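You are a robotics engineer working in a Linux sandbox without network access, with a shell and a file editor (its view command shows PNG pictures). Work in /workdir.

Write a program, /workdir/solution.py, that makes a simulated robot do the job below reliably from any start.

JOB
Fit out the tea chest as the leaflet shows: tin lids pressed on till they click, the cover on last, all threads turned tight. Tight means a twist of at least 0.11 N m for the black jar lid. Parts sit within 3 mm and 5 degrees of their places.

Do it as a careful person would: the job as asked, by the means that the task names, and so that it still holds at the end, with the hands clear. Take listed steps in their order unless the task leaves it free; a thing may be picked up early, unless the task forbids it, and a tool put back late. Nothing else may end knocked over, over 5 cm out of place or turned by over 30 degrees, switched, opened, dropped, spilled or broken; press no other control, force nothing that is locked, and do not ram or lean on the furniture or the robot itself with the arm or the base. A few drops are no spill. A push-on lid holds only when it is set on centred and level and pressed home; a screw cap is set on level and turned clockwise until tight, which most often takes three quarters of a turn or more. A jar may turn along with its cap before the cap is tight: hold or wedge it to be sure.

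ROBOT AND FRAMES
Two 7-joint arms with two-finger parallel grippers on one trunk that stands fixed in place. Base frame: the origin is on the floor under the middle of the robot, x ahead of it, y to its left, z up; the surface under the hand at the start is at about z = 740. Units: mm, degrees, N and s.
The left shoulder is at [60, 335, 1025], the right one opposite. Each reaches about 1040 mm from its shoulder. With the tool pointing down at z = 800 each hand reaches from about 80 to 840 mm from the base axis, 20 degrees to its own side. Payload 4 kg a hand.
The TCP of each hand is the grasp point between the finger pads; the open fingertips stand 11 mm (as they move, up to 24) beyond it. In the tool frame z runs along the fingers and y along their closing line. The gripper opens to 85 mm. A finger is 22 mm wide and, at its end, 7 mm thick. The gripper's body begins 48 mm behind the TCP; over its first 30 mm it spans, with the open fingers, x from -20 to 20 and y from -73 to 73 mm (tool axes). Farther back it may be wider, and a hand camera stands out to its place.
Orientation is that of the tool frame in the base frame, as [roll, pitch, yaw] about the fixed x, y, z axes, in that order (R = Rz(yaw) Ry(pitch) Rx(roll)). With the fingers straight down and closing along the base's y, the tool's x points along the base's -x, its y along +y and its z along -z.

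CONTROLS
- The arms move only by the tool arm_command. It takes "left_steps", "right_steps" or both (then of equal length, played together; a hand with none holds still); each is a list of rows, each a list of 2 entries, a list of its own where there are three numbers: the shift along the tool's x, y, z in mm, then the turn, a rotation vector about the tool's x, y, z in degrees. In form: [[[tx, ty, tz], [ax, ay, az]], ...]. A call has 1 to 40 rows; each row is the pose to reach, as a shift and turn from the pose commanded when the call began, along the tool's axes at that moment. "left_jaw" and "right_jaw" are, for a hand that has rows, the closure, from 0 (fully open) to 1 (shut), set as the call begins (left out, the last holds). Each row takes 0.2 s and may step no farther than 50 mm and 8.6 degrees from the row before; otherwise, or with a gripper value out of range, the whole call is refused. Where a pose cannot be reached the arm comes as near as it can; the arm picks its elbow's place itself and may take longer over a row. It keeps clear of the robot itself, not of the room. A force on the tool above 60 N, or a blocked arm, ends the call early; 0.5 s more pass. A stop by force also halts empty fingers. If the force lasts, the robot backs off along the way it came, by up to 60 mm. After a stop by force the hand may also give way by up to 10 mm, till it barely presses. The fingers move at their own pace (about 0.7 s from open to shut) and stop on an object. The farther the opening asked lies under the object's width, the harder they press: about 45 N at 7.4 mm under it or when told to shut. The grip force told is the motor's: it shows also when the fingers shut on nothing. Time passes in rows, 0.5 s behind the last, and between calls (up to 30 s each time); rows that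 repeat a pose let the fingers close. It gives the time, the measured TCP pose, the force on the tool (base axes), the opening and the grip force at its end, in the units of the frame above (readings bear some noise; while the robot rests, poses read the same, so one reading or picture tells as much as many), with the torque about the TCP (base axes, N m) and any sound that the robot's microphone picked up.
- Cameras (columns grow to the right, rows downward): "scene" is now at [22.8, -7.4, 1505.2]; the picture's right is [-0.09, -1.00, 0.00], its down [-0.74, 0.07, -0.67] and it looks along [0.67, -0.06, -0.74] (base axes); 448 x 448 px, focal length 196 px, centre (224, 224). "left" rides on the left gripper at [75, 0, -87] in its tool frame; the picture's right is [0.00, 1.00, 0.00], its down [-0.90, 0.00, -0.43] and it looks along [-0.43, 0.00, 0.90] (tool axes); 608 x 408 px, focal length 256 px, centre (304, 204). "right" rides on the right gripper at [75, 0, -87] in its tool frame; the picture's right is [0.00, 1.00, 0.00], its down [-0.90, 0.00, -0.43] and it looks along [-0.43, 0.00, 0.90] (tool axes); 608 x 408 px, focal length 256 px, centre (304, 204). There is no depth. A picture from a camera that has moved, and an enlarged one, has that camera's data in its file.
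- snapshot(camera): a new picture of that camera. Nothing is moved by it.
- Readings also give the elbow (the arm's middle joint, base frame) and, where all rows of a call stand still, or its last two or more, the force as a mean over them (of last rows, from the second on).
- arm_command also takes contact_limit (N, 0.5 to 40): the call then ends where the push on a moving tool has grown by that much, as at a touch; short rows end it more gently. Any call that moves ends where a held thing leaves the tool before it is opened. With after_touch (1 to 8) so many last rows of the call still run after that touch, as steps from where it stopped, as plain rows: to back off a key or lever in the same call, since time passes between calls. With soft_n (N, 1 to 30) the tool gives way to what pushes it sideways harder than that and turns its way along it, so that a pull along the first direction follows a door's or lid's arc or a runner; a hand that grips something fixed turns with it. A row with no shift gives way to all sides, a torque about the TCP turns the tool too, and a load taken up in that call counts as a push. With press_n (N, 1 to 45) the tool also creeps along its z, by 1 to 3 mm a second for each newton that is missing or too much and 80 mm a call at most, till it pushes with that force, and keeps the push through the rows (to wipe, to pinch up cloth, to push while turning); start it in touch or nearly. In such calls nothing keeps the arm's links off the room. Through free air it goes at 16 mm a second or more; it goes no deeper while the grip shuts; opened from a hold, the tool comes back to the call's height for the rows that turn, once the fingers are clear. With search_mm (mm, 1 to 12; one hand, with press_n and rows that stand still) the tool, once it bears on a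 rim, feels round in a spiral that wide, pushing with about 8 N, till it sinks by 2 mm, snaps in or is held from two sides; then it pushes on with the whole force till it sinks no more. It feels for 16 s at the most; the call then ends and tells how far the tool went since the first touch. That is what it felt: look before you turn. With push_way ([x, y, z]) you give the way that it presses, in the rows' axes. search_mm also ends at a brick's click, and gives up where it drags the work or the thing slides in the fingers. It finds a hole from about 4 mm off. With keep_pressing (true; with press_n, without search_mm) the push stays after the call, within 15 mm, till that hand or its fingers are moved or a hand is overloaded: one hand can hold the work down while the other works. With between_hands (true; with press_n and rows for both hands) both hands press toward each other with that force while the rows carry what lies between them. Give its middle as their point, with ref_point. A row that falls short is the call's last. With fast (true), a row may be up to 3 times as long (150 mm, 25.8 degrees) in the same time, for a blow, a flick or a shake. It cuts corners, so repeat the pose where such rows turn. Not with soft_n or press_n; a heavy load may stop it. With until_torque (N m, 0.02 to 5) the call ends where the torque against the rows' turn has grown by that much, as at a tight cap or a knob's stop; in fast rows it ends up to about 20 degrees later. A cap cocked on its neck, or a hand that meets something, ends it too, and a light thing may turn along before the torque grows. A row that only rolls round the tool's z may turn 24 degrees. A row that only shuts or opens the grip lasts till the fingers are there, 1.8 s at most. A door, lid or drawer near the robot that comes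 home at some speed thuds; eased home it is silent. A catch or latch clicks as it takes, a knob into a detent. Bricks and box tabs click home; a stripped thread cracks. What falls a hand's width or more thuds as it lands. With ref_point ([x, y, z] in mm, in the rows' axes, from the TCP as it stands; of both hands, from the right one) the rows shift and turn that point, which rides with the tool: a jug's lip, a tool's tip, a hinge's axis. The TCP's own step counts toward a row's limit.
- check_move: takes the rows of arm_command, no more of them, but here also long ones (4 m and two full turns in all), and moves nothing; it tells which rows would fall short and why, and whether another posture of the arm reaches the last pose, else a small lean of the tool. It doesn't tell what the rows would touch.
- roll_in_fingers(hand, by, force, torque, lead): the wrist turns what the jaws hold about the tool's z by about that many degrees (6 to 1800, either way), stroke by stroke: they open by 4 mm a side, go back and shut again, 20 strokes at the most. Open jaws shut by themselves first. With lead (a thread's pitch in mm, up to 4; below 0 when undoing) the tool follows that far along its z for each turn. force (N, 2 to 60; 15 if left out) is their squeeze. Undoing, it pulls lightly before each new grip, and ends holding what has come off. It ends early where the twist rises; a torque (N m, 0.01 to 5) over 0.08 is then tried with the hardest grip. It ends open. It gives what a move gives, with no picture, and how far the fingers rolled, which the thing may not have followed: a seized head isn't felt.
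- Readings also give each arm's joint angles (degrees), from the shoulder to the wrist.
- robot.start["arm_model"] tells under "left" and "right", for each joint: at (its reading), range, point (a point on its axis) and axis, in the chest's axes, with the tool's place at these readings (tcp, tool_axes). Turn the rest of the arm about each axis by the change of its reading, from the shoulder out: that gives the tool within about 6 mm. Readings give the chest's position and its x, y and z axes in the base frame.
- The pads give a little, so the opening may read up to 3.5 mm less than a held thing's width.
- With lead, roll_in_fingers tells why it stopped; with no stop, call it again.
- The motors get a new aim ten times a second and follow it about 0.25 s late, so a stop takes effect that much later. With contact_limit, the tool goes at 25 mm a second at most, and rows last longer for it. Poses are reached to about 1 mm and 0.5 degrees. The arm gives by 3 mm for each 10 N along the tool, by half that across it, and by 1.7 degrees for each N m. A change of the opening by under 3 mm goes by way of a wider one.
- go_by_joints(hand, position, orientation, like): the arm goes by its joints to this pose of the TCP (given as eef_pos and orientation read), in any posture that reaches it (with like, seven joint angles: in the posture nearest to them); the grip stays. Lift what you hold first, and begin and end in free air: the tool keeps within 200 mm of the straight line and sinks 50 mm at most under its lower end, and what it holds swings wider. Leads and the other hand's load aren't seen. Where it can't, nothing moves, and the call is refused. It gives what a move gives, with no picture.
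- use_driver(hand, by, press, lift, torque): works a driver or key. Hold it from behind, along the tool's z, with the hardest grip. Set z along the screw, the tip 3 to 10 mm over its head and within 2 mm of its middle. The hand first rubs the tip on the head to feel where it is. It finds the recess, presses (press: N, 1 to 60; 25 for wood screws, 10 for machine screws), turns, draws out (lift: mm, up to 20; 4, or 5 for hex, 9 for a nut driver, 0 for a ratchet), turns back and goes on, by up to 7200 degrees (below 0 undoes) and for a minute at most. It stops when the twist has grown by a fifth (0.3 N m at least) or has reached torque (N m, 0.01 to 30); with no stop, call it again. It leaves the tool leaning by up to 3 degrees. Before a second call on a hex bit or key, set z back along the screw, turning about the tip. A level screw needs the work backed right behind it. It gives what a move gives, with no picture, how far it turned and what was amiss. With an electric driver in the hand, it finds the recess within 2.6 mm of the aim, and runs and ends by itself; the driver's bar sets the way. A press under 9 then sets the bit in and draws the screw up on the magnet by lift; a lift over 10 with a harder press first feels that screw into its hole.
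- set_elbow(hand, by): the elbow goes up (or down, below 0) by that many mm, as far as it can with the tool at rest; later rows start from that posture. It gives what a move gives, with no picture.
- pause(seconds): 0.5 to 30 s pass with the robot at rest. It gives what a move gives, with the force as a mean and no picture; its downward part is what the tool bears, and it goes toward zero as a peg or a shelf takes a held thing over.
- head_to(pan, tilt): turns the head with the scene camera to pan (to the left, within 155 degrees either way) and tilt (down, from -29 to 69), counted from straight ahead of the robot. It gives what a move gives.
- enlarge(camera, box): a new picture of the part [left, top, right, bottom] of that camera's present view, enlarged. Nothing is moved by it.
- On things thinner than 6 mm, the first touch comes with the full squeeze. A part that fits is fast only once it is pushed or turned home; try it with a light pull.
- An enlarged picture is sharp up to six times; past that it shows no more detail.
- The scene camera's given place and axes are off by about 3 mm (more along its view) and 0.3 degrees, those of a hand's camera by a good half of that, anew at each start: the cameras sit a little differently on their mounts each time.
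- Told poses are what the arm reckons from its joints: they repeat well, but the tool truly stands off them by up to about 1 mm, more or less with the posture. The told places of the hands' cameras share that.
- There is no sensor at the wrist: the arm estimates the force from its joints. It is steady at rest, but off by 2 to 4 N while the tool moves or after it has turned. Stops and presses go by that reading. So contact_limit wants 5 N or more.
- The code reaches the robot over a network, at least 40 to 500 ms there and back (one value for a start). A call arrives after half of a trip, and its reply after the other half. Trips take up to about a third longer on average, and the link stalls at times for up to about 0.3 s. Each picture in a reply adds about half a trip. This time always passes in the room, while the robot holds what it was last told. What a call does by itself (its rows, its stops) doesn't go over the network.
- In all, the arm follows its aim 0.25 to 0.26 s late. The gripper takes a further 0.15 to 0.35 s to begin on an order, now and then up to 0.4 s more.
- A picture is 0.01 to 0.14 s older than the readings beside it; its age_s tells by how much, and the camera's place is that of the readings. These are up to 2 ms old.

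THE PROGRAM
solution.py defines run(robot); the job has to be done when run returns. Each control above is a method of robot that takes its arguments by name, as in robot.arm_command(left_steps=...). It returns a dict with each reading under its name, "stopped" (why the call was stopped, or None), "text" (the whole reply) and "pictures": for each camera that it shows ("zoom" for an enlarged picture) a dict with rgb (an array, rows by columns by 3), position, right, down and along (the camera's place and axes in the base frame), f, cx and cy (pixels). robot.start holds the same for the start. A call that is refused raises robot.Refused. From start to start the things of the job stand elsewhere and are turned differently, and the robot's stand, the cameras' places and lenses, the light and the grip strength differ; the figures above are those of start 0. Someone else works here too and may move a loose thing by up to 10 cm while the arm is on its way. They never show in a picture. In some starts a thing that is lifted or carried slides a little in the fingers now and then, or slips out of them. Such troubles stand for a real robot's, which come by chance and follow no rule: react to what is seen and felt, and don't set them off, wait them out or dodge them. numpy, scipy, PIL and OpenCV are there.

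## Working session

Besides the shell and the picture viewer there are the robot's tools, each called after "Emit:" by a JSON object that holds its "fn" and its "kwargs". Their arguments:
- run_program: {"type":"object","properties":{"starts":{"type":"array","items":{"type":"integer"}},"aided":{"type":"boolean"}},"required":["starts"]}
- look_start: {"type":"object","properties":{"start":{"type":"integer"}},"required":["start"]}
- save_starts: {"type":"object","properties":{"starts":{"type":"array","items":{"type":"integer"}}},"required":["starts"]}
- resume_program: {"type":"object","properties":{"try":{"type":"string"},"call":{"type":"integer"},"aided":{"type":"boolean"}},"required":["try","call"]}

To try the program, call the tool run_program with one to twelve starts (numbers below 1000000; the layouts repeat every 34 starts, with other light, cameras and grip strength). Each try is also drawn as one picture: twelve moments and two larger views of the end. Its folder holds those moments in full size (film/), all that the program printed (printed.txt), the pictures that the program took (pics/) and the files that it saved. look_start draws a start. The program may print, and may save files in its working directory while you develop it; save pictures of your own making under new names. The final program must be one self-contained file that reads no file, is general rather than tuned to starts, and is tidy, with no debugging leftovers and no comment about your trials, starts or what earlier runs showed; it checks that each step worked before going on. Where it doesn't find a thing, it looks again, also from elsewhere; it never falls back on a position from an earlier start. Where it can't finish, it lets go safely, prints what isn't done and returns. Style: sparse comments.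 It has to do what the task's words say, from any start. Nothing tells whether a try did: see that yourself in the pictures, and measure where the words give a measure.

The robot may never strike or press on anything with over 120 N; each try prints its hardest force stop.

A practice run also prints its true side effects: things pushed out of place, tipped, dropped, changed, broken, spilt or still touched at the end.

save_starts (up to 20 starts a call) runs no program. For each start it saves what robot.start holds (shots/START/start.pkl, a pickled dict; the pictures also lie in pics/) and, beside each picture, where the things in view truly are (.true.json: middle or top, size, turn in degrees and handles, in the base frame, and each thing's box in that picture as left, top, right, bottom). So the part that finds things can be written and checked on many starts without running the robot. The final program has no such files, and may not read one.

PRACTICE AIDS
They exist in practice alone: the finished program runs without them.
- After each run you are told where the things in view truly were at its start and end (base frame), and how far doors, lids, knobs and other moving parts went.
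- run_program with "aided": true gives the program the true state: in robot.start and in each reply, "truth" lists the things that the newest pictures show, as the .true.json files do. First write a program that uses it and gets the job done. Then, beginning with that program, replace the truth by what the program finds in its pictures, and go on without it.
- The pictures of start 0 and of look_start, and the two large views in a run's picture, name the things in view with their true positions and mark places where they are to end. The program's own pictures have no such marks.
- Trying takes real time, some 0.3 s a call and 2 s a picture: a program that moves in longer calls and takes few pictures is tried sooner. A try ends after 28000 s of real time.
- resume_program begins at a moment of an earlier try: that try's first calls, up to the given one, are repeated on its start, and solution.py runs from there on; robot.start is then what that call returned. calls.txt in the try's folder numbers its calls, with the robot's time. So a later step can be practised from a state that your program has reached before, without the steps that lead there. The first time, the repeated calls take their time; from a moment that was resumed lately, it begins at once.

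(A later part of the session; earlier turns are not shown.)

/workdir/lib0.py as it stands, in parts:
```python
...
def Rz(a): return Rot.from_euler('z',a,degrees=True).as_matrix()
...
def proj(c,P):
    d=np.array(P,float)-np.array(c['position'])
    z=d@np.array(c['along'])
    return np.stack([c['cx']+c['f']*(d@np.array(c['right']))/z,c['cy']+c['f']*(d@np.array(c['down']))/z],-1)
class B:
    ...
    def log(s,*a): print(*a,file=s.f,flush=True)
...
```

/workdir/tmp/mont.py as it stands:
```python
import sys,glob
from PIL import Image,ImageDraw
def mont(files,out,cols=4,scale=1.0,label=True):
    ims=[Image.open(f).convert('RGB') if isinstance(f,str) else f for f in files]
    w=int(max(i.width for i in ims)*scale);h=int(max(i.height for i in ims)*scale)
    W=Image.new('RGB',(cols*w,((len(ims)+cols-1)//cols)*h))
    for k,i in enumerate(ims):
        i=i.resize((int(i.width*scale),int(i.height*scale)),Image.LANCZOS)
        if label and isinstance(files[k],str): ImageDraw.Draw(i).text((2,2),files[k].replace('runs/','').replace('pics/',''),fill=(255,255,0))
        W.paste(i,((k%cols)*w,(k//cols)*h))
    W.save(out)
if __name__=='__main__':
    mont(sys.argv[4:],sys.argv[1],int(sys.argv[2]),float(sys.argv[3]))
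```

```bash
cd /workdir; ls runs/005*; cut -c1-260 runs/005*/log.txt | sed 's/joints allow a turn about the tool.s z of//; s/T \[[^]]*\]//' | head -62
```

```text
calls.txt
film
film.png
log.txt
pics
printed.txt
shots.pkl
solution.py
[400.0, -400.0, 1000.0] 180.0 t 5.4 right [399.7, -400.1, 999.7] [179.9, 0.2, 0.0] F [-1.3, 2.0, -3.9]  w 85.2 0.0 q [-20, 9, -9, 106, 2, 65, 10] None ["right : [190.0, -170.0]"]
[597.0, 83.0, 890.0] 0.0 t 8.2 left [596.7, 82.7, 889.5] [179.9, 0.0, -180.0] F [-1.3, -1.2, 2.7]  w 85.2 0.0 q [12, 48, -26, 66, 21, 70, 142] None ["left : [50.0, -360.0]"]
[584.5, 104.7, 890.0] 60.0 t 12.3 left [584.1, 104.5, 890.3] [179.8, 0.0, -119.8] F [-1.5, -3.4, 0.4]  w 85.2 0.1 q [17, 44, -13, 72, 10, 66, 90] None ["left : [110.0, -310.0]"]
[559.5, 104.7, 890.0] 120.0 t 16.4 left [559.2, 104.7, 889.6] [179.8, 0.0, -60.0] F [0.9, -2.4, 1.8]  w 85.2 0.1 q [26, 40, 3, 78, -2, 62, 38] None ["left : [180.0, -250.0]"]
[547.0, 83.0, 890.0] 180.0 t 20.6 left [546.6, 83.4, 889.8] [-180.0, 0.1, 0.1] F [0.1, -2.7, 1.8]  w 85.2 0.0 q [37, 40, 19, 79, -14, 63, -16] None ["left : [240.0, -190.0]"]
[559.5, 61.3, 890.0] 240.0 t 25.0 left [559.2, 61.6, 889.4] [179.9, 0.0, 60.0] F [-1.6, -1.6, 1.7]  w 85.2 0.1 q [45, 45, 33, 74, -24, 68, -71] None ["left : [300.0, -120.0]"]
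[584.5, 61.3, 890.0] 300.0 t 29.1 left [583.9, 61.5, 889.7] [-180.0, -0.1, 120.0] F [-1.2, -1.8, 2.7]  w 85.2 0.0 q [49, 51, 47, 69, -36, 75, -124] None ["left : [350.0, -60.0]"]
[572.0, 73.0, 980.0] 270.0 t 32.5 left [572.0, 73.3, 979.7] [-179.8, 0.2, 89.9] F [-1.3, -2.6, 1.2]  w 85.2 0.1 q [46, 43, 42, 64, -27, 83, -99] None ["left : [310.0, -90.0]"]
[562.0, 83.0, 980.0] 180.0 t 37.6 left [561.9, 83.0, 980.1] [-179.7, 0.1, -0.1] F [0.5, -3.7, 1.5]  w 85.2 0.0 q [37, 38, 21, 66, -13, 78, -17] None ["left : [230.0, -180.0]"]
[572.0, 93.0, 980.0] 90.0 t 42.7 left [571.7, 92.6, 979.4] [179.8, 0.2, -89.8] F [0.2, -1.5, 1.4]  w 85.2 0.0 q [25, 38, 1, 64, 0, 78, 65] None ["left : [130.0, -270.0]"]
[582.0, 83.0, 980.0] 0.0 t 47.8 left [581.7, 82.8, 979.5] [179.8, 0.0, 179.8] F [-1.1, -1.5, 1.6]  w 85.2 0.1 q [16, 41, -19, 61, 13, 80, 147] None ["left : [40.0, -360.0]"]
[546.7, 311.0, 880.0] 30.0 t 51.8 left [546.3, 311.3, 880.2] [-180.0, 0.0, -149.9] F [0.7, -2.6, 0.9]  w 85.2 0.1 q [-5, 34, -11, 92, 8, 54, 141] None ["left : [80.0, -360.0]"]
[529.3, 311.0, 880.0] 150.0 t 57.6 left [529.0, 311.1, 879.5] [-179.9, 0.1, -30.0] F [0.9, -2.2, 0.0]  w 85.2 0.0 q [15, 32, 20, 97, -13, 53, 39] None ["left : [200.0, -260.0]"]
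[538.0, 296.0, 880.0] 270.0 t 63.2 left [537.7, 295.8, 880.1] [179.9, -0.2, 90.2] F [-0.6, -1.9, 1.6]  w 85.2 0.1 q [36, 40, 52, 96, -35, 61, -64] None ["left : [320.0, -130.0]"]
[610.0, 468.0, 880.0] 30.0 t 71.7 left [609.4, 467.6, 880.2] [180.0, 0.1, -150.0] F [-3.1, -3.7, 0.6]  w 85.2 0.1 q [-21, 44, -12, 74, 10, 63, 157] None ["left : [40.0, -360.0]"]
[610.0, 468.0, 880.0] 150.0 t 77.4 left [609.2, 468.1, 880.0] [179.9, 0.1, -30.1] F [-0.9, -2.7, 1.4]  w 85.2 0.1 q [-4, 44, 18, 75, -14, 64, 54] None ["left : [160.0, -260.0]"]
[610.0, 468.0, 880.0] 270.0 t 83.0 left [609.7, 467.7, 880.0] [-179.9, -0.1, 90.0] F [-0.8, -2.8, -0.6]  w 85.2 0.2 q [10, 49, 48, 75, -36, 71, -51] None ["left : [280.0, -140.0]"]
[700.0, 329.0, 880.0] 30.0 t 91.5 left [699.6, 329.4, 879.8] [179.9, 0.1, -150.0] F [-0.9, -2.3, -0.8]  w 85.2 0.1 q [-3, 54, -8, 53, 7, 74, 146] None ["left : [40.0, -350.0]"]
[700.0, 329.0, 880.0] 150.0 t 97.2 left [699.9, 329.0, 879.5] [-180.0, 0.3, -30.1] F [-0.3, -2.1, 1.5]  w 85.2 0.0 q [6, 54, 17, 53, -14, 75, 37] None ["left : [160.0, -230.0]"]
[700.0, 329.0, 880.0] 270.0 t 102.8 left [699.6, 329.1, 879.8] [179.8, 0.0, 90.0] F [-0.5, 0.0, 1.4]  w 85.2 0.0 q [16, 57, 41, 54, -34, 79, -72] None ["left : [280.0, -110.0]"]
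[913.8, 189.7, 890.0] 10.0 t 108.2 left [775.7, 278.3, 882.3] [-179.8, -0.3, -4.5] F [1.7, -2.1, 3.0]  w 85.2 0.1 q [5, 76, 30, 2, -29, 102, 1] None ['left hand out of reach, approached as far as the arm can: row 13 (row 13: joint 4 at its
[909.0, 196.7, 890.0] 60.0 t 112.9 left [777.4, 270.3, 882.1] [179.6, -0.7, 45.4] F [-0.6, -3.1, 0.4]  w 85.2 0.0 q [6, 76, 50, 1, -49, 103, -50] None ["left : [0.0, 0.0]"]
[910.4, 180.3, 890.0] 310.0 t 120.2 left [778.5, 279.2, 882.1] [179.8, 0.7, 170.5] F [-1.3, -1.5, 1.9]  w 85.2 0.0 q [6, 76, 115, 2, -114, 104, -175] None ['left hand out of reach, approached as far as the arm can: row 17 (row 17: joint 4
[400.0, 150.0, 900.0] 180.0 t 126.4 left [408.8, -75.1, 888.3] [179.3, -0.8, 40.5] F [1.9, -3.4, -1.5]  w 85.2 0.1 q [87, 69, 94, 84, -69, 95, -42] None ["left : [310.0, -130.0]"]
[400.0, 150.0, 772.0] 180.0 t 128.9 left [411.3, -75.2, 760.3] [179.5, -0.6, 40.5] F [1.5, -3.2, 1.6]  w 85.2 0.0 q [87, 80, 87, 89, -80, 86, -39] None ["left : [310.0, -130.0]"]
[400.0, 150.0, 745.0] 180.0 t 132.7 left [411.2, -75.9, 751.4] [179.5, -0.6, 40.5] F [-1.3, -0.9, 1.7]  w 85.2 0.0 q [87, 80, 86, 89, -80, 86, -39] stopped in row 8 (left hand): the force on the tool changed by as much as was asked; the co
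pause t 134.1 left [411.2, -76.0, 751.4] [179.5, -0.6, 40.5] F [-1.8, -0.4, 1.1]  w 85.2 0.0 q [87, 80, 86, 89, -80, 86, -39] None []
[400.0, 150.0, 772.0] 180.0 t 136.3 left [400.4, 150.4, 772.7] [179.8, 0.0, 0.0] F [0.6, -0.3, -0.3]  w 85.2 0.0 q [59, 43, 46, 119, -51, 39, 22] None ["left : [270.0, -220.0]"]
[400.0, 150.0, 772.0] 180.0 t 138.9 left [400.6, 150.1, 772.0] [180.0, 0.0, -0.3] F [-1.1, 0.4, -1.1]  w 60.4 0.0 q [59, 43, 46, 119, -51, 39, 22] None ["left : [270.0, -220.0]"]
[400.0, 150.0, 745.0] 180.0 t 143.5 left [399.9, 150.6, 758.9] [180.0, 0.0, -0.3] F [0.0, -0.5, 1.3]  w 60.4 0.1 q [58, 45, 44, 120, -53, 37, 23] stopped in row 12 (left hand): the force on the tool changed by as much as was asked; the com
pause t 144.9 left [399.9, 150.4, 758.9] [180.0, 0.0, -0.3] F [0.0, -1.0, 1.2]  w 60.4 0.0 q [58, 45, 44, 120, -53, 37, 23] None []
[400.0, 150.0, 772.0] 180.0 t 146.1 left [400.3, 149.3, 772.5] [-180.0, -0.1, 0.2] F [0.4, -0.4, 0.8]  w 60.4 0.1 q [59, 43, 45, 119, -50, 39, 21] None ["left : [270.0, -220.0]"]
[400.0, 150.0, 772.0] 180.0 t 148.4 left [400.2, 149.4, 772.2] [-180.0, 0.0, 0.2] F [0.3, -1.0, 0.9]  w 50.4 0.1 q [59, 43, 45, 119, -50, 39, 21] None ["left : [270.0, -220.0]"]
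[400.0, 150.0, 745.0] 180.0 t 152.8 left [400.1, 149.5, 761.1] [-180.0, 0.0, 0.2] F [0.4, 0.7, 0.5]  w 50.4 0.2 q [58, 44, 44, 120, -52, 38, 22] stopped in row 11 (left hand): the force on the tool changed by as much as was asked; the com
pause t 154.3 left [400.1, 149.5, 761.1] [-180.0, 0.0, 0.2] F [0.1, 0.7, 0.2]  w 50.4 0.0 q [58, 44, 44, 120, -52, 38, 22] None []
[400.0, 150.0, 772.0] 180.0 t 155.4 left [399.8, 150.7, 771.8] [179.9, -0.1, 0.2] F [1.2, 1.5, 0.0]  w 50.4 0.0 q [58, 43, 45, 120, -50, 39, 21] None ["left : [270.0, -220.0]"]
[400.0, 150.0, 772.0] 180.0 t 157.8 left [400.0, 150.7, 771.5] [-180.0, 0.0, 0.2] F [1.4, 1.8, 0.1]  w 40.4 0.1 q [58, 43, 45, 119, -50, 39, 21] None ["left : [270.0, -220.0]"]
[400.0, 150.0, 745.0] 180.0 t 161.8 left [400.4, 150.2, 762.7] [-180.0, 0.0, 0.2] F [-1.1, -0.5, 0.8]  w 40.4 0.0 q [58, 44, 44, 120, -52, 38, 22] stopped in row 8 (left hand): the force on the tool changed by as much as was asked; the com
pause t 163.3 left [400.4, 150.1, 762.7] [-180.0, 0.0, 0.2] F [-0.8, -0.1, 0.7]  w 40.4 0.0 q [58, 44, 44, 120, -52, 38, 22] None []
[400.0, 150.0, 772.0] 180.0 t 164.4 left [399.9, 150.2, 771.9] [180.0, 0.0, -0.3] F [-0.2, 0.3, -2.0]  w 40.4 0.0 q [58, 43, 44, 119, -50, 39, 21] None ["left : [270.0, -220.0]"]
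[400.0, 150.0, 772.0] 180.0 t 166.9 left [400.0, 150.1, 771.9] [-179.9, 0.0, -0.3] F [-0.3, -0.6, -1.2]  w 20.4 0.1 q [58, 43, 45, 119, -50, 39, 21] None ["left : [270.0, -220.0]"]
[400.0, 150.0, 745.0] 180.0 t 170.6 left [400.3, 149.9, 764.3] [-179.9, 0.0, -0.3] F [-1.0, 0.4, 2.2]  w 20.4 0.1 q [58, 44, 43, 119, -51, 38, 22] stopped in row 7 (left hand): the force on the tool changed by as much as was asked; the co
pause t 172.1 left [400.4, 149.7, 764.2] [-179.9, 0.0, -0.3] F [-0.8, 0.5, 2.2]  w 20.4 0.0 q [58, 44, 43, 119, -51, 38, 22] None []
[400.0, 150.0, 772.0] 180.0 t 173.2 left [399.3, 149.8, 771.7] [-180.0, 0.0, 0.2] F [1.6, 0.8, 0.4]  w 20.4 0.1 q [58, 43, 44, 119, -50, 38, 20] None ["left : [270.0, -220.0]"]
[400.0, 150.0, 772.0] 180.0 t 175.5 left [399.4, 150.0, 771.5] [-180.0, 0.0, 0.2] F [0.5, 1.4, 1.6]  w 8.8 0.0 q [58, 43, 44, 119, -50, 38, 20] None ["left : [270.0, -220.0]"]
[400.0, 150.0, 745.0] 180.0 t 179.4 left [399.9, 150.1, 764.6] [-179.9, 0.0, 0.2] F [-2.3, -1.1, -0.5]  w 8.8 0.1 q [58, 44, 43, 120, -51, 38, 21] stopped in row 8 (left hand): the force on the tool changed by as much as was asked; the com
pause t 180.9 left [399.9, 150.0, 764.6] [-180.0, 0.0, 0.2] F [-2.3, -1.1, -1.1]  w 8.8 0.1 q [58, 44, 43, 120, -51, 38, 21] None []
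[400.0, 150.0, 772.0] 180.0 t 182.0 left [399.7, 149.9, 771.8] [-180.0, 0.0, 0.2] F [-1.6, 0.2, -2.5]  w 8.8 0.0 q [58, 43, 44, 119, -50, 38, 20] None ["left : [270.0, -220.0]"]
[400.0, 150.0, 772.0] 180.0 t 184.3 left [399.8, 150.2, 771.9] [179.7, 0.0, 0.1] F [-2.2, -1.5, -2.1]  w 0.0 33.3 q [58, 43, 44, 120, -50, 38, 20] None ["left : [270.0, -220.0]"]
[400.0, 150.0, 745.0] 180.0 t 188.0 left [399.7, 150.7, 763.9] [179.7, 0.0, 0.1] F [-0.3, 0.9, 1.1]  w 0.0 33.9 q [57, 43, 43, 120, -51, 37, 21] stopped in row 7 (left hand): the force on the tool changed by as much as was asked; the comm
pause t 189.4 left [399.8, 150.6, 763.9] [179.7, 0.0, 0.1] F [-0.4, 0.6, 1.1]  w 0.0 33.3 q [57, 43, 43, 120, -51, 37, 21] None []
[400.0, 150.0, 772.0] 180.0 t 190.5 left [399.8, 149.3, 771.9] [-179.8, 0.0, -0.4] F [2.6, -0.1, 0.0]  w 0.0 34.3 q [58, 43, 44, 119, -49, 38, 20] None ["left : [270.0, -220.0]"]
[400.0, 450.0, 1000.0] 180.0 t 194.2 left [401.0, 449.0, 1000.6] [-179.7, 0.0, -0.3] F [0.3, 0.7, 0.3]  w 0.0 34.1 q [34, 17, 68, 106, -16, 68, 39] None ["left : [150.0, -270.0]"]
[584.5, 104.7, 890.0] 60.0 t 198.6 right [581.9, 105.2, 887.8] [179.8, -0.2, -119.6] F [-2.5, -1.3, -0.9]  w 85.2 0.0 q [48, 62, 32, 36, -28, 87, -150] None ["right : [30.0, -340.0]"]
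[550.3, 95.5, 890.0] 150.0 t 203.7 right [548.2, 96.0, 888.6] [179.8, -0.1, -29.8] F [-0.7, -0.8, -3.1]  w 85.2 0.0 q [47, 55, 16, 49, -13, 78, -64] None ["right : [120.0, -260.0]"]
[559.5, 61.3, 890.0] 240.0 t 208.8 right [557.4, 61.5, 888.2] [179.8, 0.3, 60.1] F [-1.7, 0.8, -2.4]  w 85.2 0.1 q [37, 52, -4, 54, 3, 74, 20] None ["right : [220.0, -170.0]"]
[593.7, 70.5, 890.0] 330.0 t 213.8 right [591.1, 70.7, 888.1] [-179.8, 0.0, 150.4] F [-1.0, -0.1, 1.1]  w 85.2 0.2 q [30, 59, -22, 41, 19, 82, 106] None ["right : [300.0, -80.0]"]
[593.7, 70.5, 900.0] 330.0 t 216.4 right [591.5, 71.3, 898.2] [-179.8, 0.0, 150.4] F [-0.2, -0.6, 1.0]  w 85.2 0.0 q [31, 59, -22, 40, 18, 84, 106] None ["right : [300.0, -70.0]"]
[765.0, -10.0, 900.0] 300.0 t 218.8 right [675.5, 29.7, 897.4] [179.8, 0.1, 135.2] F [-1.1, 0.0, 0.7]  w 85.2 0.0 q [30, 75, -18, 3, 18, 102, 104] None ['right hand out of reach, approached as far as the arm can: row 3 (row 3: joint 4 at i
[765.0, -10.0, 900.0] 330.0 t 220.6 right [675.5, 29.7, 898.5] [179.7, 0.2, 165.4] F [-1.5, 0.6, 1.2]  w 85.2 0.0 q [30, 74, -18, 4, 18, 101, 134] None ["right : [310.0, -40.0]"]
[765.0, -10.0, 850.0] 330.0 t 222.3 right [675.6, 29.8, 847.6] [179.8, 0.1, 165.3] F [0.0, -0.4, 2.3]  w 85.2 0.1 q [28, 72, -18, 20, 18, 89, 132] None ["right : [310.0, -40.0]"]
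[765.0, -10.0, 900.0] 60.0 t 231.7 right [675.9, 30.2, 896.9] [-179.5, -0.1, -104.8] F [-0.9, 0.1, -0.3]  w 85.2 0.0 q [30, 74, 2, 4, -1, 102, -135] None ["right : [40.0, -310.0]"]
```

```bash
cd /workdir; grep -m1 "stopped in row" runs/005*/log.txt | cut -c190-; grep -m1 "out of reach" runs/005*/log.txt | cut -c170-; cat > tmp/u.py <<'E'
import sys,pickle,numpy as np,cv2,glob
sys.path.insert(0,'/workdir'); sys.path.insert(0,'/workdir/tmp')
from lib0 import *
from mont import mont
from PIL import Image
def rect(c,o,ax,ay,xr,yr,s=4,grid=10):
    X,Y=np.meshgrid(np.arange(xr[0],xr[1],1/s),np.arange(yr[1],yr[0],-1/s))
    P=np.array(o,float)+X[...,None]*ax+Y[...,None]*ay
    uv=(proj(c,P)-0.5).astype(np.float32)
    im=cv2.remap(c['rgb'],uv[...,0],uv[...,1],cv2.INTER_CUBIC)
    im=(255*(im/255.)**0.7).astype(np.uint8)
    if grid:
        for x in range(int(np.ceil(xr[0]/grid))*grid,int(xr[1]),grid):
            u=int((x-xr[0])*s); cv2.line(im,(u,0),(u,8),(255,255,0)); cv2.putText(im,str(x),(u-8,20),0,0.35,(255,255,0))
        for y in range(int(np.ceil(yr[0]/grid))*grid,int(yr[1]),grid):
            v=int((yr[1]-y)*s); cv2.line(im,(0,v),(8,v),(255,255,0)); cv2.putText(im,str(y),(10,v+4),0,0.35,(255,255,0))
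    return Image.fromarray(im)
E
python3 - <<'E'
exec(open('/workdir/tmp/u.py').read())
S=pickle.load(open('runs/005_start4/shots.pkl','rb'))
print(S[0]['keys'],S[1]['keys'],S[1]['box'],{k:v for k,v in S[1]['pic'].items() if k!='rgb'},{k:v for k,v in S[0]['pic'].items() if k!='rgb'},S[0]['last']['left_eef_pos'],S[0]['last']['left_orientation'])
print([(i,s['tag']) for i,s in enumerate(S) if s['box']])
for s in S[0:20:4]+S[60:70:4]:
    h=s['cam'];c=s['pic'];R=Rot.from_euler('xyz',s['last'][h+'_orientation'],degrees=True).as_matrix()
    print(np.round(R.T@(np.array(c['position'])-s['last'][h+'_eef_pos']),2),np.round(R.T@c['along'],4),np.round(R.T@c['right'],4))
mont([Image.fromarray((255*(S[i]['pic']['rgb']/255.)**0.7).astype(np.uint8)) for i in (1,5,13,21,23,25)],'tmp/m.png',3)
E
```

```text
ft hand): the force on the tool changed by as much as was asked; the commanded pose now lies on the row's line, as far along as the tool got ["left joints allow a turn about the tool's z of: [310.0, -130.0]", "stopped in row 8 (left hand): the force on the tool changed by as much as was asked; the commanded pose now lies on the row's line, as far along as the tool got"]
 ['left hand out of reach, approached as far as the arm can: row 13 (row 13: joint 4 at its end (1 is at the shoulder); short by 9.0 mm and 8.0 degrees)', "left joints allow a turn about the tool's z of: [170.0, -170.0]"]
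['stopped', 'text', 'taken', 'truth', 'pictures'] ['stopped', 'text', '1.84 times; it has an f, cx and cy of its own', 'truth', 'pictures'] [139, 44, 469, 266] {'position': array([520.2,  82.7, 976.5]), 'right': array([-1.2e-03,  1.0e+00,  9.0e-04]), 'down': array([9.025e-01, 6.000e-04, 4.308e-01]), 'along': array([ 0.4308,  0.0014, -0.9025]), 'f': 470.6, 'cx': 304.0, 'cy': 294.1, 'age_s': 0.046} {'position': array([520.2,  82.7, 976.3]), 'right': array([-0.0012,  1.    ,  0.001 ]), 'down': array([9.026e-01, 6.000e-04, 4.306e-01]), 'along': array([ 0.4306,  0.0015, -0.9026]), 'f': 256.1, 'cx': 304.0, 'cy': 204.0, 'age_s': 0.032} [596.7, 82.7, 889.5] [179.9, 0.0, -180.0]
[(1, 'chest'), (3, 'chest'), (5, 'chest'), (7, 'chest'), (9, 'chest'), (11, 'chest'), (13, 'chest'), (15, 'chest'), (17, 'chest'), (19, 'chest'), (21, 'rack'), (23, 'rack'), (25, 'rack'), (27, 'cup'), (29, 'cup'), (31, 'cup'), (33, 'strainer'), (35, 'strainer'), (37, 'strainer'), (39, 'cover'), (41, 'cover'), (43, 'cover'), (45, 'fingers85'), (47, 'fingers60'), (49, 'fingers50'), (51, 'fingers40'), (53, 'fingers20'), (55, 'fingers8'), (57, 'fingers0'), (59, 'chest'), (61, 'chest'), (63, 'chest'), (65, 'chest'), (67, 'cap'), (69, 'cap'), (71, 'lid'), (73, 'lid'), (75, 'lid'), (77, 'tin'), (79, 'tin'), (81, 'tin'), (83, 'jar'), (85, 'jar'), (87, 'jar')]
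[ 76.5    0.15 -86.8 ] [-4.306e-01 -1.000e-04  9.026e-01] [1.2e-03 1.0e+00 7.0e-04]
[ 74.47   0.92 -87.  ] [-0.4307  0.0013  0.9025] [ 1.0e-04  1.0e+00 -1.4e-03]
[ 74.31  -0.95 -87.3 ] [-4.311e-01  1.000e-04  9.023e-01] [7.e-04 1.e+00 2.e-04]
[ 75.2   -1.14 -87.06] [-4.295e-01  6.000e-04  9.031e-01] [1.7e-03 1.0e+00 1.0e-04]
[ 74.99   0.97 -87.46] [-0.43    0.0015  0.9029] [ 8.0e-04  1.0e+00 -1.3e-03]
[ 74.76   0.79 -87.37] [-4.301e-01  7.000e-04  9.028e-01] [ 0.0000e+00  1.0001e+00 -8.0000e-04]
[ 75.27  -0.62 -87.6 ] [-4.301e-01  3.000e-04  9.027e-01] [-3.e-04  1.e+00 -5.e-04]
[ 75.57   0.51 -87.47] [-0.4304 -0.      0.9027] [3.e-04 1.e+00 1.e-04]
```

View /workdir/tmp/m.png

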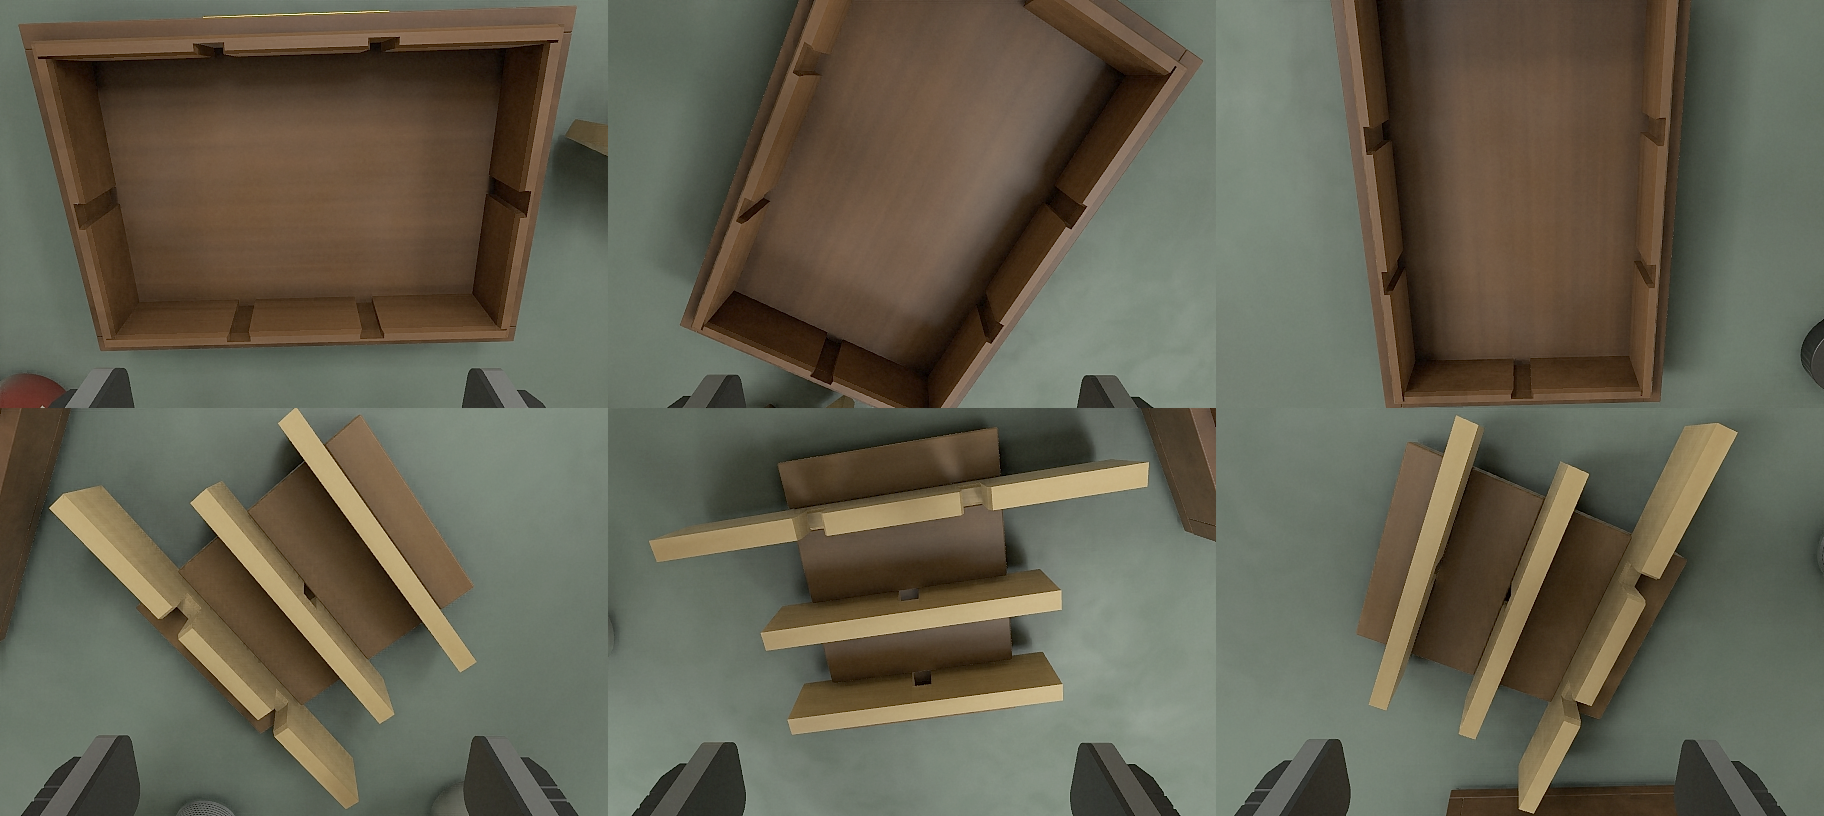

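```bash
cd /workdir; cat > tmp/meas.py <<'E'
exec(open('/workdir/tmp/u.py').read())
from scipy.optimize import least_squares
from scipy.ndimage import gaussian_filter1d
class V:
    def __init__(s,sh,mode='cam'):
        c=sh['pic']; s.h=h=sh['cam']; s.f=c['f']; s.c=np.array([c['cx'],c['cy']])-0.5; s.rgb=c['rgb']
        s.L=np.log(c['rgb'].astype(np.float32)+12)
        R=np.array([c['right'],c['down'],c['along']]).T; U,_,Vt=np.linalg.svd(R); s.R=U@Vt
        s.p=np.array(c['position'],float)
        s.Rt=Rot.from_euler('xyz',sh['last'][h+'_orientation'],degrees=True).as_matrix(); s.pt=np.array(sh['last'][h+'_eef_pos'])
        s.off=s.p-(s.pt+s.Rt@[75,0,-87])
        if mode=='tcp': s.p=s.p-s.off
        s.e=np.zeros(6)
    def proj(s,P,e=None):
        e=s.e if e is None else e
        d=((P-s.p)@s.R-e[:3])@Rot.from_rotvec(e[3:],degrees=True).as_matrix()
        return s.c+s.f*d[...,:2]/d[...,2:]
    def eye(s): return s.p+s.R@s.e[:3]
    def free(s,uv):
        n=(uv-s.c)/s.f
        return (uv[...,0]>3)&(uv[...,0]<604)&(uv[...,1]>3)&(uv[...,1]<404)&~((n[...,1]>0.11)&(abs(n[...,0])>0.3))
    def samp(s,uv):
        uv=uv.astype(np.float32); return cv2.remap(s.L,uv[...,0],uv[...,1],cv2.INTER_LINEAR,borderMode=cv2.BORDER_REPLICATE)
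    def edges(s,P,T,O,w,rng):
        uv=s.proj(P); t=s.proj(P+T*.1)-uv; t/=np.linalg.norm(t,axis=1)[:,None]; n=np.c_[-t[:,1],t[:,0]]
        n*=np.sign(((s.proj(P+O*.1)-uv)*n).sum(1))[:,None]
        k=np.arange(-rng-3,rng+3.1,.5)
        pr=sum(s.samp(uv[:,None]+n[:,None]*k[:,None]+t[:,None]*j) for j in(-2,-1,0,1,2))/5
        g=-gaussian_filter1d(pr,2,axis=1,order=1)
        g=g@np.array(w) if w is not None else np.linalg.norm(g,axis=2)
        i=g[:,6:-6].argmax(1)+6; a=np.arange(len(i)); y0,y1,y2=g[a,i-1],g[a,i],g[a,i+1]
        d=k[i]+.5*np.clip(.5*(y0-y2)/(y0-2*y1+y2-1e-9),-1,1)
        ok=s.free(uv)&(y1>.015)&(y1>=y0)&(y1>=y2)
        return ok,uv+n*d[:,None],n
def rectm(a,b,z,n=25):
    P=[];T=[];O=[]
    for o,t,l,d in(((1,0),(0,1),b,a),((-1,0),(0,1),b,a),((0,1),(1,0),a,b),((0,-1),(1,0),a,b)):
        for u in np.linspace(-l+3,l-3,n): P.append([o[0]*d+t[0]*u,o[1]*d+t[1]*u,z]);T.append([*t,0]);O.append([*o,0])
    return np.array(P,float),np.array(T,float),np.array(O,float)
def circ(r,z,n=72):
    a=np.linspace(0,2*np.pi,n,endpoint=False); O=np.c_[np.cos(a),np.sin(a),0*a]
    return O*r+[0,0,z],np.c_[-np.sin(a),np.cos(a),0*a],O
S=pickle.load(open('/workdir/runs/005_start4/shots.pkl','rb'))
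def calib(ids,mode,fixz=None):
    vs=[V(S[i],mode) for i in ids]
    x=np.r_[572,83,-88,780,0,0,0,0,0,0.,101,70]
    for rng in (10,5,3,2):
        M=[]
        for v in vs:
            v.e=x[4:10]; P,T,O=rectm(x[10],x[11],0); R=Rz(x[2]); Pw=P@R.T+[x[0],x[1],x[3]]
            ok,q,n=v.edges(Pw,T@R.T,O@R.T,[1,-.6,-.4],rng)
            d=Pw-v.eye(); ok&=((O@R.T)*d).sum(1)/-d[:,2]<0.55
            ok&=~((P[:,1]<-60)&(abs(P[:,0])<40)); ok&=((O@R.T)*d).sum(1)>0
            M.append((ok,q,n))
        def res(x,split=False):
            Pw=rectm(x[10],x[11],0)[0]@Rz(x[2]).T+[x[0],x[1],x[3]]
            r=[((v.proj(Pw,x[4:10])-q)*n).sum(1)[ok]*(v.p[2]-780)/v.f for v,(ok,q,n) in zip(vs,M)]
            return r if split else np.concatenate(r+[x[4:7]*.01,[(x[10]-101)*10,0 if fixz is None else 10*(x[3]-fixz)]])
        x=least_squares(res,x,loss='soft_l1',f_scale=.1).x
    print(mode,np.round(x,2),[round(float(np.median(abs(r))),2) for r in res(x,True)])
    return x,vs
if __name__=='__main__':
    for i in range(1,len(S),6): v=V(S[i]); print(v.h,v.pt,np.round(v.off,1))
    for mode in('cam','tcp'):
        calib(range(0,20,1),mode); calib(range(58,66),mode)
E
python3 tmp/meas.py
```

```text
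left [596.7  82.7 889.5] [-1.5  0.2  0. ]
left [546.6  83.4 889.8] [-1.1 -0.   0.2]
left [572.   73.3 979.7] [-1.1  0.2  0.1]
left [581.7  82.8 979.5] [-1.   0.2  0.5]
left [537.7 295.8 880.1] [-1.1  0.   0.3]
left [609.7 467.7 880. ] [-1.1  0.4 -0.1]
left [699.6 329.1 879.8] [-1.3 -0.1  0.4]
left [778.5 279.2 882.1] [-1.3  0.3  0.3]
left [400.2 149.4 772.2] [-1.3  0.1  0. ]
left [399.4 150.  771.5] [-1.1 -0.1  0.4]
right [548.2  96.  888.6] [-0.6 -0.6  0.4]
right [675.6  29.8 847.6] [-0.4 -0.1  0.7]
right [ 662.9 -378.   847.1] [-0.5 -0.2  0.8]
right [ 502.3 -289.5  876.9] [-0.5 -0.3  0.4]
right [ 429.6 -212.5  876.5] [-0.3  0.   0.4]
cam [ 5.7143e+02  8.3360e+01 -8.7690e+01  8.0590e+02  1.7700e+00  1.0560e+01
 -2.4010e+01  5.0000e-02  9.0000e-02 -6.4000e-01  1.0104e+02  7.0080e+01] [0.17, 0.06, 0.14, 0.05, 0.1, 0.12, 0.1, 0.16, 0.21, 0.27, 0.28, 0.15, 0.21, 0.08, 0.12, 0.12, 0.14, 0.16, 0.15, 0.06]
cam [ 5.7139e+02  8.2980e+01 -8.3850e+01  7.8331e+02 -3.7500e+00  1.8300e+00
 -7.0300e+00 -2.5000e-01  1.9400e+00 -3.8600e+00  1.0100e+02  7.0030e+01] [0.09, 0.08, 0.09, 0.06, 0.07, 0.08, 0.06, 0.06]
tcp [ 5.7266e+02  8.3280e+01 -8.8510e+01  8.3891e+02  2.2600e+00  2.4230e+01
 -5.3880e+01 -8.0000e-02 -1.8000e-01  1.3000e-01  1.0100e+02  7.0010e+01] [0.13, 0.08, 0.06, 0.22, 0.14, 0.15, 0.14, 0.14, 0.15, 0.2, 0.2, 0.1, 0.16, 0.19, 0.12, 0.19, 0.15, 0.06, 0.22, 0.06]
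tcp [ 5.7211e+02  8.3700e+01 -8.8360e+01  8.9063e+02 -1.1000e-01  4.8330e+01
 -1.0432e+02 -1.8000e-01  1.3000e-01  2.9000e-01  1.0100e+02  6.9920e+01] [0.08, 0.05, 0.07, 0.07, 0.06, 0.18, 0.08, 0.03]
```

```bash
cd /workdir; python3 - <<'E'
exec(open('/workdir/tmp/u.py').read())
S=pickle.load(open('runs/005_start4/shots.pkl','rb'))
g=lambda a:Image.fromarray((255*(a/255.)**0.6).astype(np.uint8))
mont([g(S[i]['pic']['rgb']) for i in (44,45,48,49,54,55)],'tmp/m.png',2)
E
```

```text
(no output)
```

View /workdir/tmp/m.png

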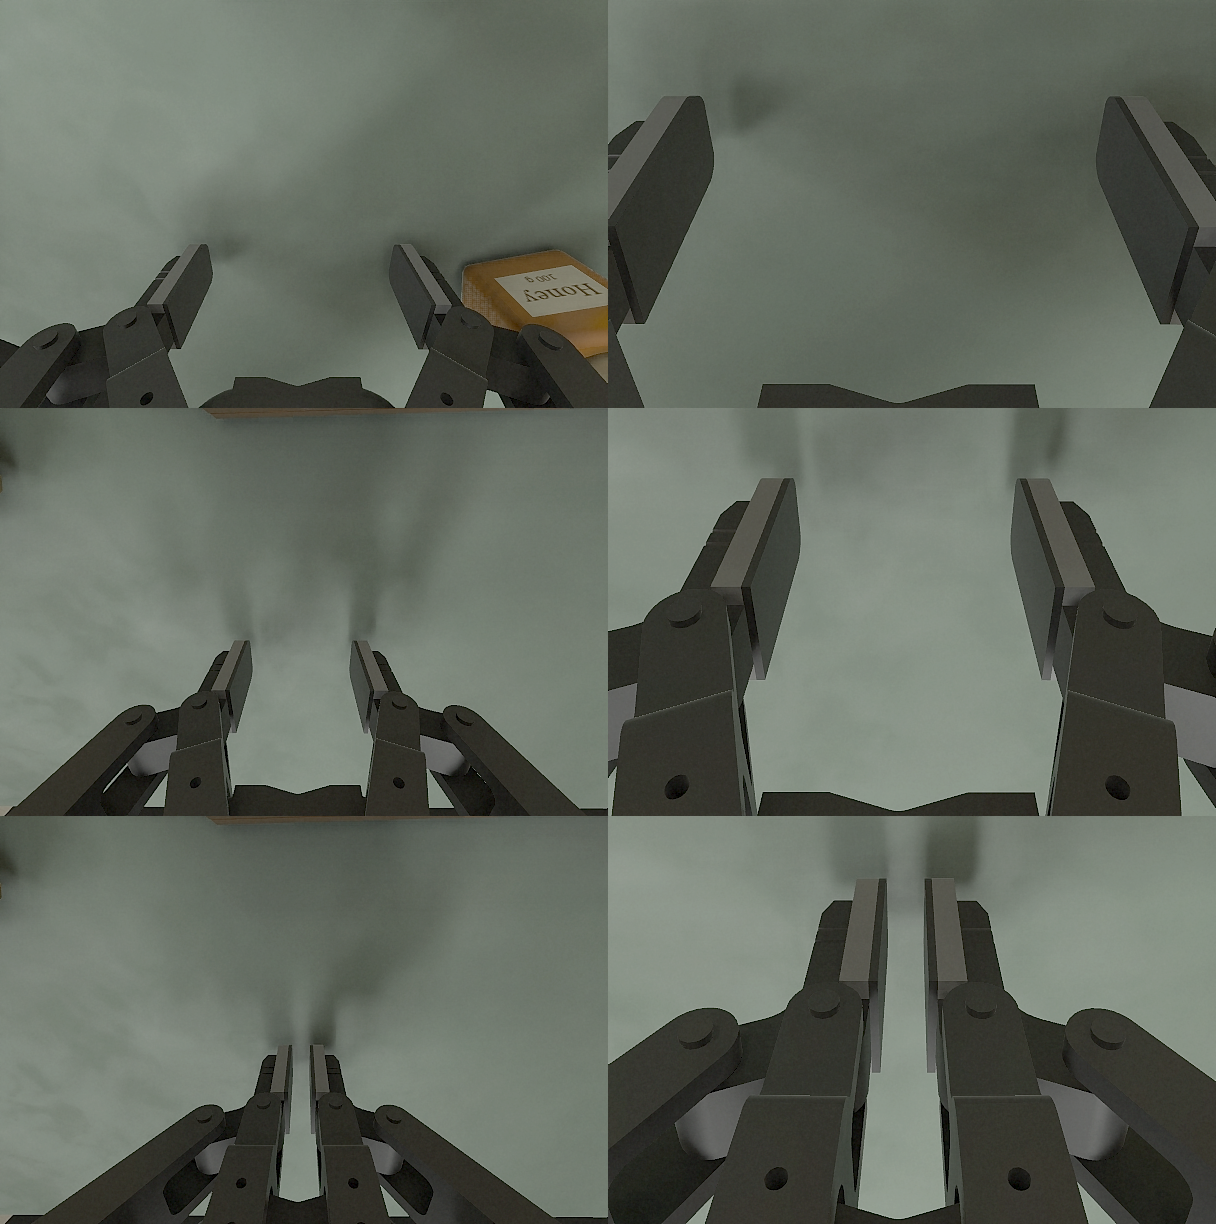

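```bash
cd /workdir; cat > tmp/meas2.py <<'E'
__name__='x'
exec(open('/workdir/tmp/meas.py').read())
np.set_printoptions(suppress=True,linewidth=200)
xl,vl=calib(range(0,20,1),'tcp',780); xr,vr=calib(range(58,66),'tcp',780)
E={'left':xl[4:10],'right':xr[4:10]}
def circfit(name,ids,x0,w,rngs=(14,6,3,2),side=None):
    vs=[V(S[i],'tcp') for i in ids]; x=np.array(x0,float)
    for rng in rngs:
        M=[]
        for v in vs:
            v.e=E[v.h]; P,T,O=circ(x[2],x[3]); P=P+[x[0],x[1],0]
            ok,q,n=v.edges(P,T,O,w,rng)
            if side: ok&=((P-v.eye())*O).sum(1)>0
            M.append((ok,q,n))
        def res(x):
            P=circ(x[2],x[3])[0]+[x[0],x[1],0]
            return np.concatenate([((v.proj(P)-q)*n).sum(1)[ok]*(v.p[2]-780)/v.f for v,(ok,q,n) in zip(vs,M)])
        x=least_squares(res,x,loss='cauchy',f_scale=.15).x
    print(name,np.round(x,2),np.median(abs(res(x))).round(3),len(res(x)))
    return x,vs
out=[]
for a in [('cup in',(27,29,31),[610,468,22,790],[-.33]*3),('cup out',(27,29,31),[610,468,25,790],[.33]*3),('str in',(33,35,37),[700,329,22,785],[-.33]*3),('str out',(33,35,37),[700,329,24.5,785],[.33]*3),
  ('tin in',(77,79,81),[514,-273,21.5,801],[-.33]*3),('jar in',(83,85,87),[464,-179,16,801],[.5,0,-1]),('jar out',(83,85,87),[464,-179,18.5,801],[-.5,0,1]),('lid',(71,73,75),[645,-400,25.5,754],[-.7,1,-.3])]:
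    x,vs=circfit(*a)
    if 'in' in a[0] or a[0]=='lid':
      for v in vs[:2]:
        im=(255*(v.rgb/255.)**.7).astype(np.uint8)
        for u in v.proj(circ(x[2],x[3],24)[0]+[x[0],x[1],0]): cv2.circle(im,tuple(np.round(u).astype(int)),1,(255,0,255),-1)
        out.append(Image.fromarray(im))
mont(out,'tmp/m.png',4,.75)
# chest cross-section
d=np.arange(-16,4,.1); z=np.arange(792,738,-.1); D,Z=np.meshgrid(d,z); acc=0;cnt=0
R=Rz(xl[2])
for v in vl[1::2]:
  for o,t,l,us in(((1,0),(0,1),101,(-40,-25,25,40)),((-1,0),(0,1),101,(-40,-25,25,40)),((0,1),(1,0),70,(-70,-50,50,70)),((0,-1),(1,0),70,(-70,-50,50,70))):
    for u in us:
        P=np.stack([o[0]*(l+D)+t[0]*u,o[1]*(l+D)+t[1]*u,Z],-1)@R.T+[xl[0],xl[1],0]
        uv=v.proj(P); L=cv2.GaussianBlur(v.samp(uv),(0,0),1.5); g=np.sqrt((cv2.Sobel(L,-1,1,0)**2+cv2.Sobel(L,-1,0,1)**2).sum(2)); f=v.free(uv)
        acc=acc+np.sqrt(g)*f; cnt=cnt+f
a=acc/np.maximum(cnt,1); a=(255*(a-a.min())/(a.max()-a.min())).astype(np.uint8); a=cv2.applyColorMap(cv2.resize(a,None,fx=2,fy=2),cv2.COLORMAP_INFERNO)
for k in range(-16,4,2): cv2.putText(a,str(k),((k+16)*20,12),0,.35,(255,255,255)); cv2.line(a,((k+16)*20,14),((k+16)*20,24),(255,255,255))
for k in range(790,738,-2): cv2.putText(a,'-'+str(k),(0,(792-k)*20+3),0,.35,(255,255,255))
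cv2.imwrite('tmp/m2.png',a)
E
python3 tmp/meas2.py
```

```text
tcp [572.52  83.34 -88.68 780.     1.83  -1.05  -0.4   -0.04  -0.15   0.34 100.83  69.92] [0.06, 0.05, 0.08, 0.21, 0.23, 0.26, 0.15, 0.18, 0.08, 0.11, 0.19, 0.14, 0.12, 0.12, 0.26, 0.31, 0.23, 0.15, 0.19, 0.06]
tcp [ 571.87   82.72 -101.78  780.     11.8     2.17   -4.46   -0.26   -5.72   12.37  101.     70.16] [0.09, 0.04, 0.08, 0.06, 0.05, 0.14, 0.12, 0.03]
cup in [609.89 467.88  22.04 790.84] 0.076 206
cup out [609.85 467.85  24.86 790.09] 0.064 213
str in [700.08 329.46  21.44 785.16] 0.046 187
str out [700.11 329.44  24.28 784.8 ] 0.076 213
tin in [ 515.14 -270.42   21.19  798.71] 0.087 43
jar in [ 465.86 -178.15   16.06  798.16] 0.144 46
jar out [ 464.69 -179.15   17.52  800.6 ] 0.146 31
lid [ 645.98 -397.18   24.69  756.45] 0.036 77
```

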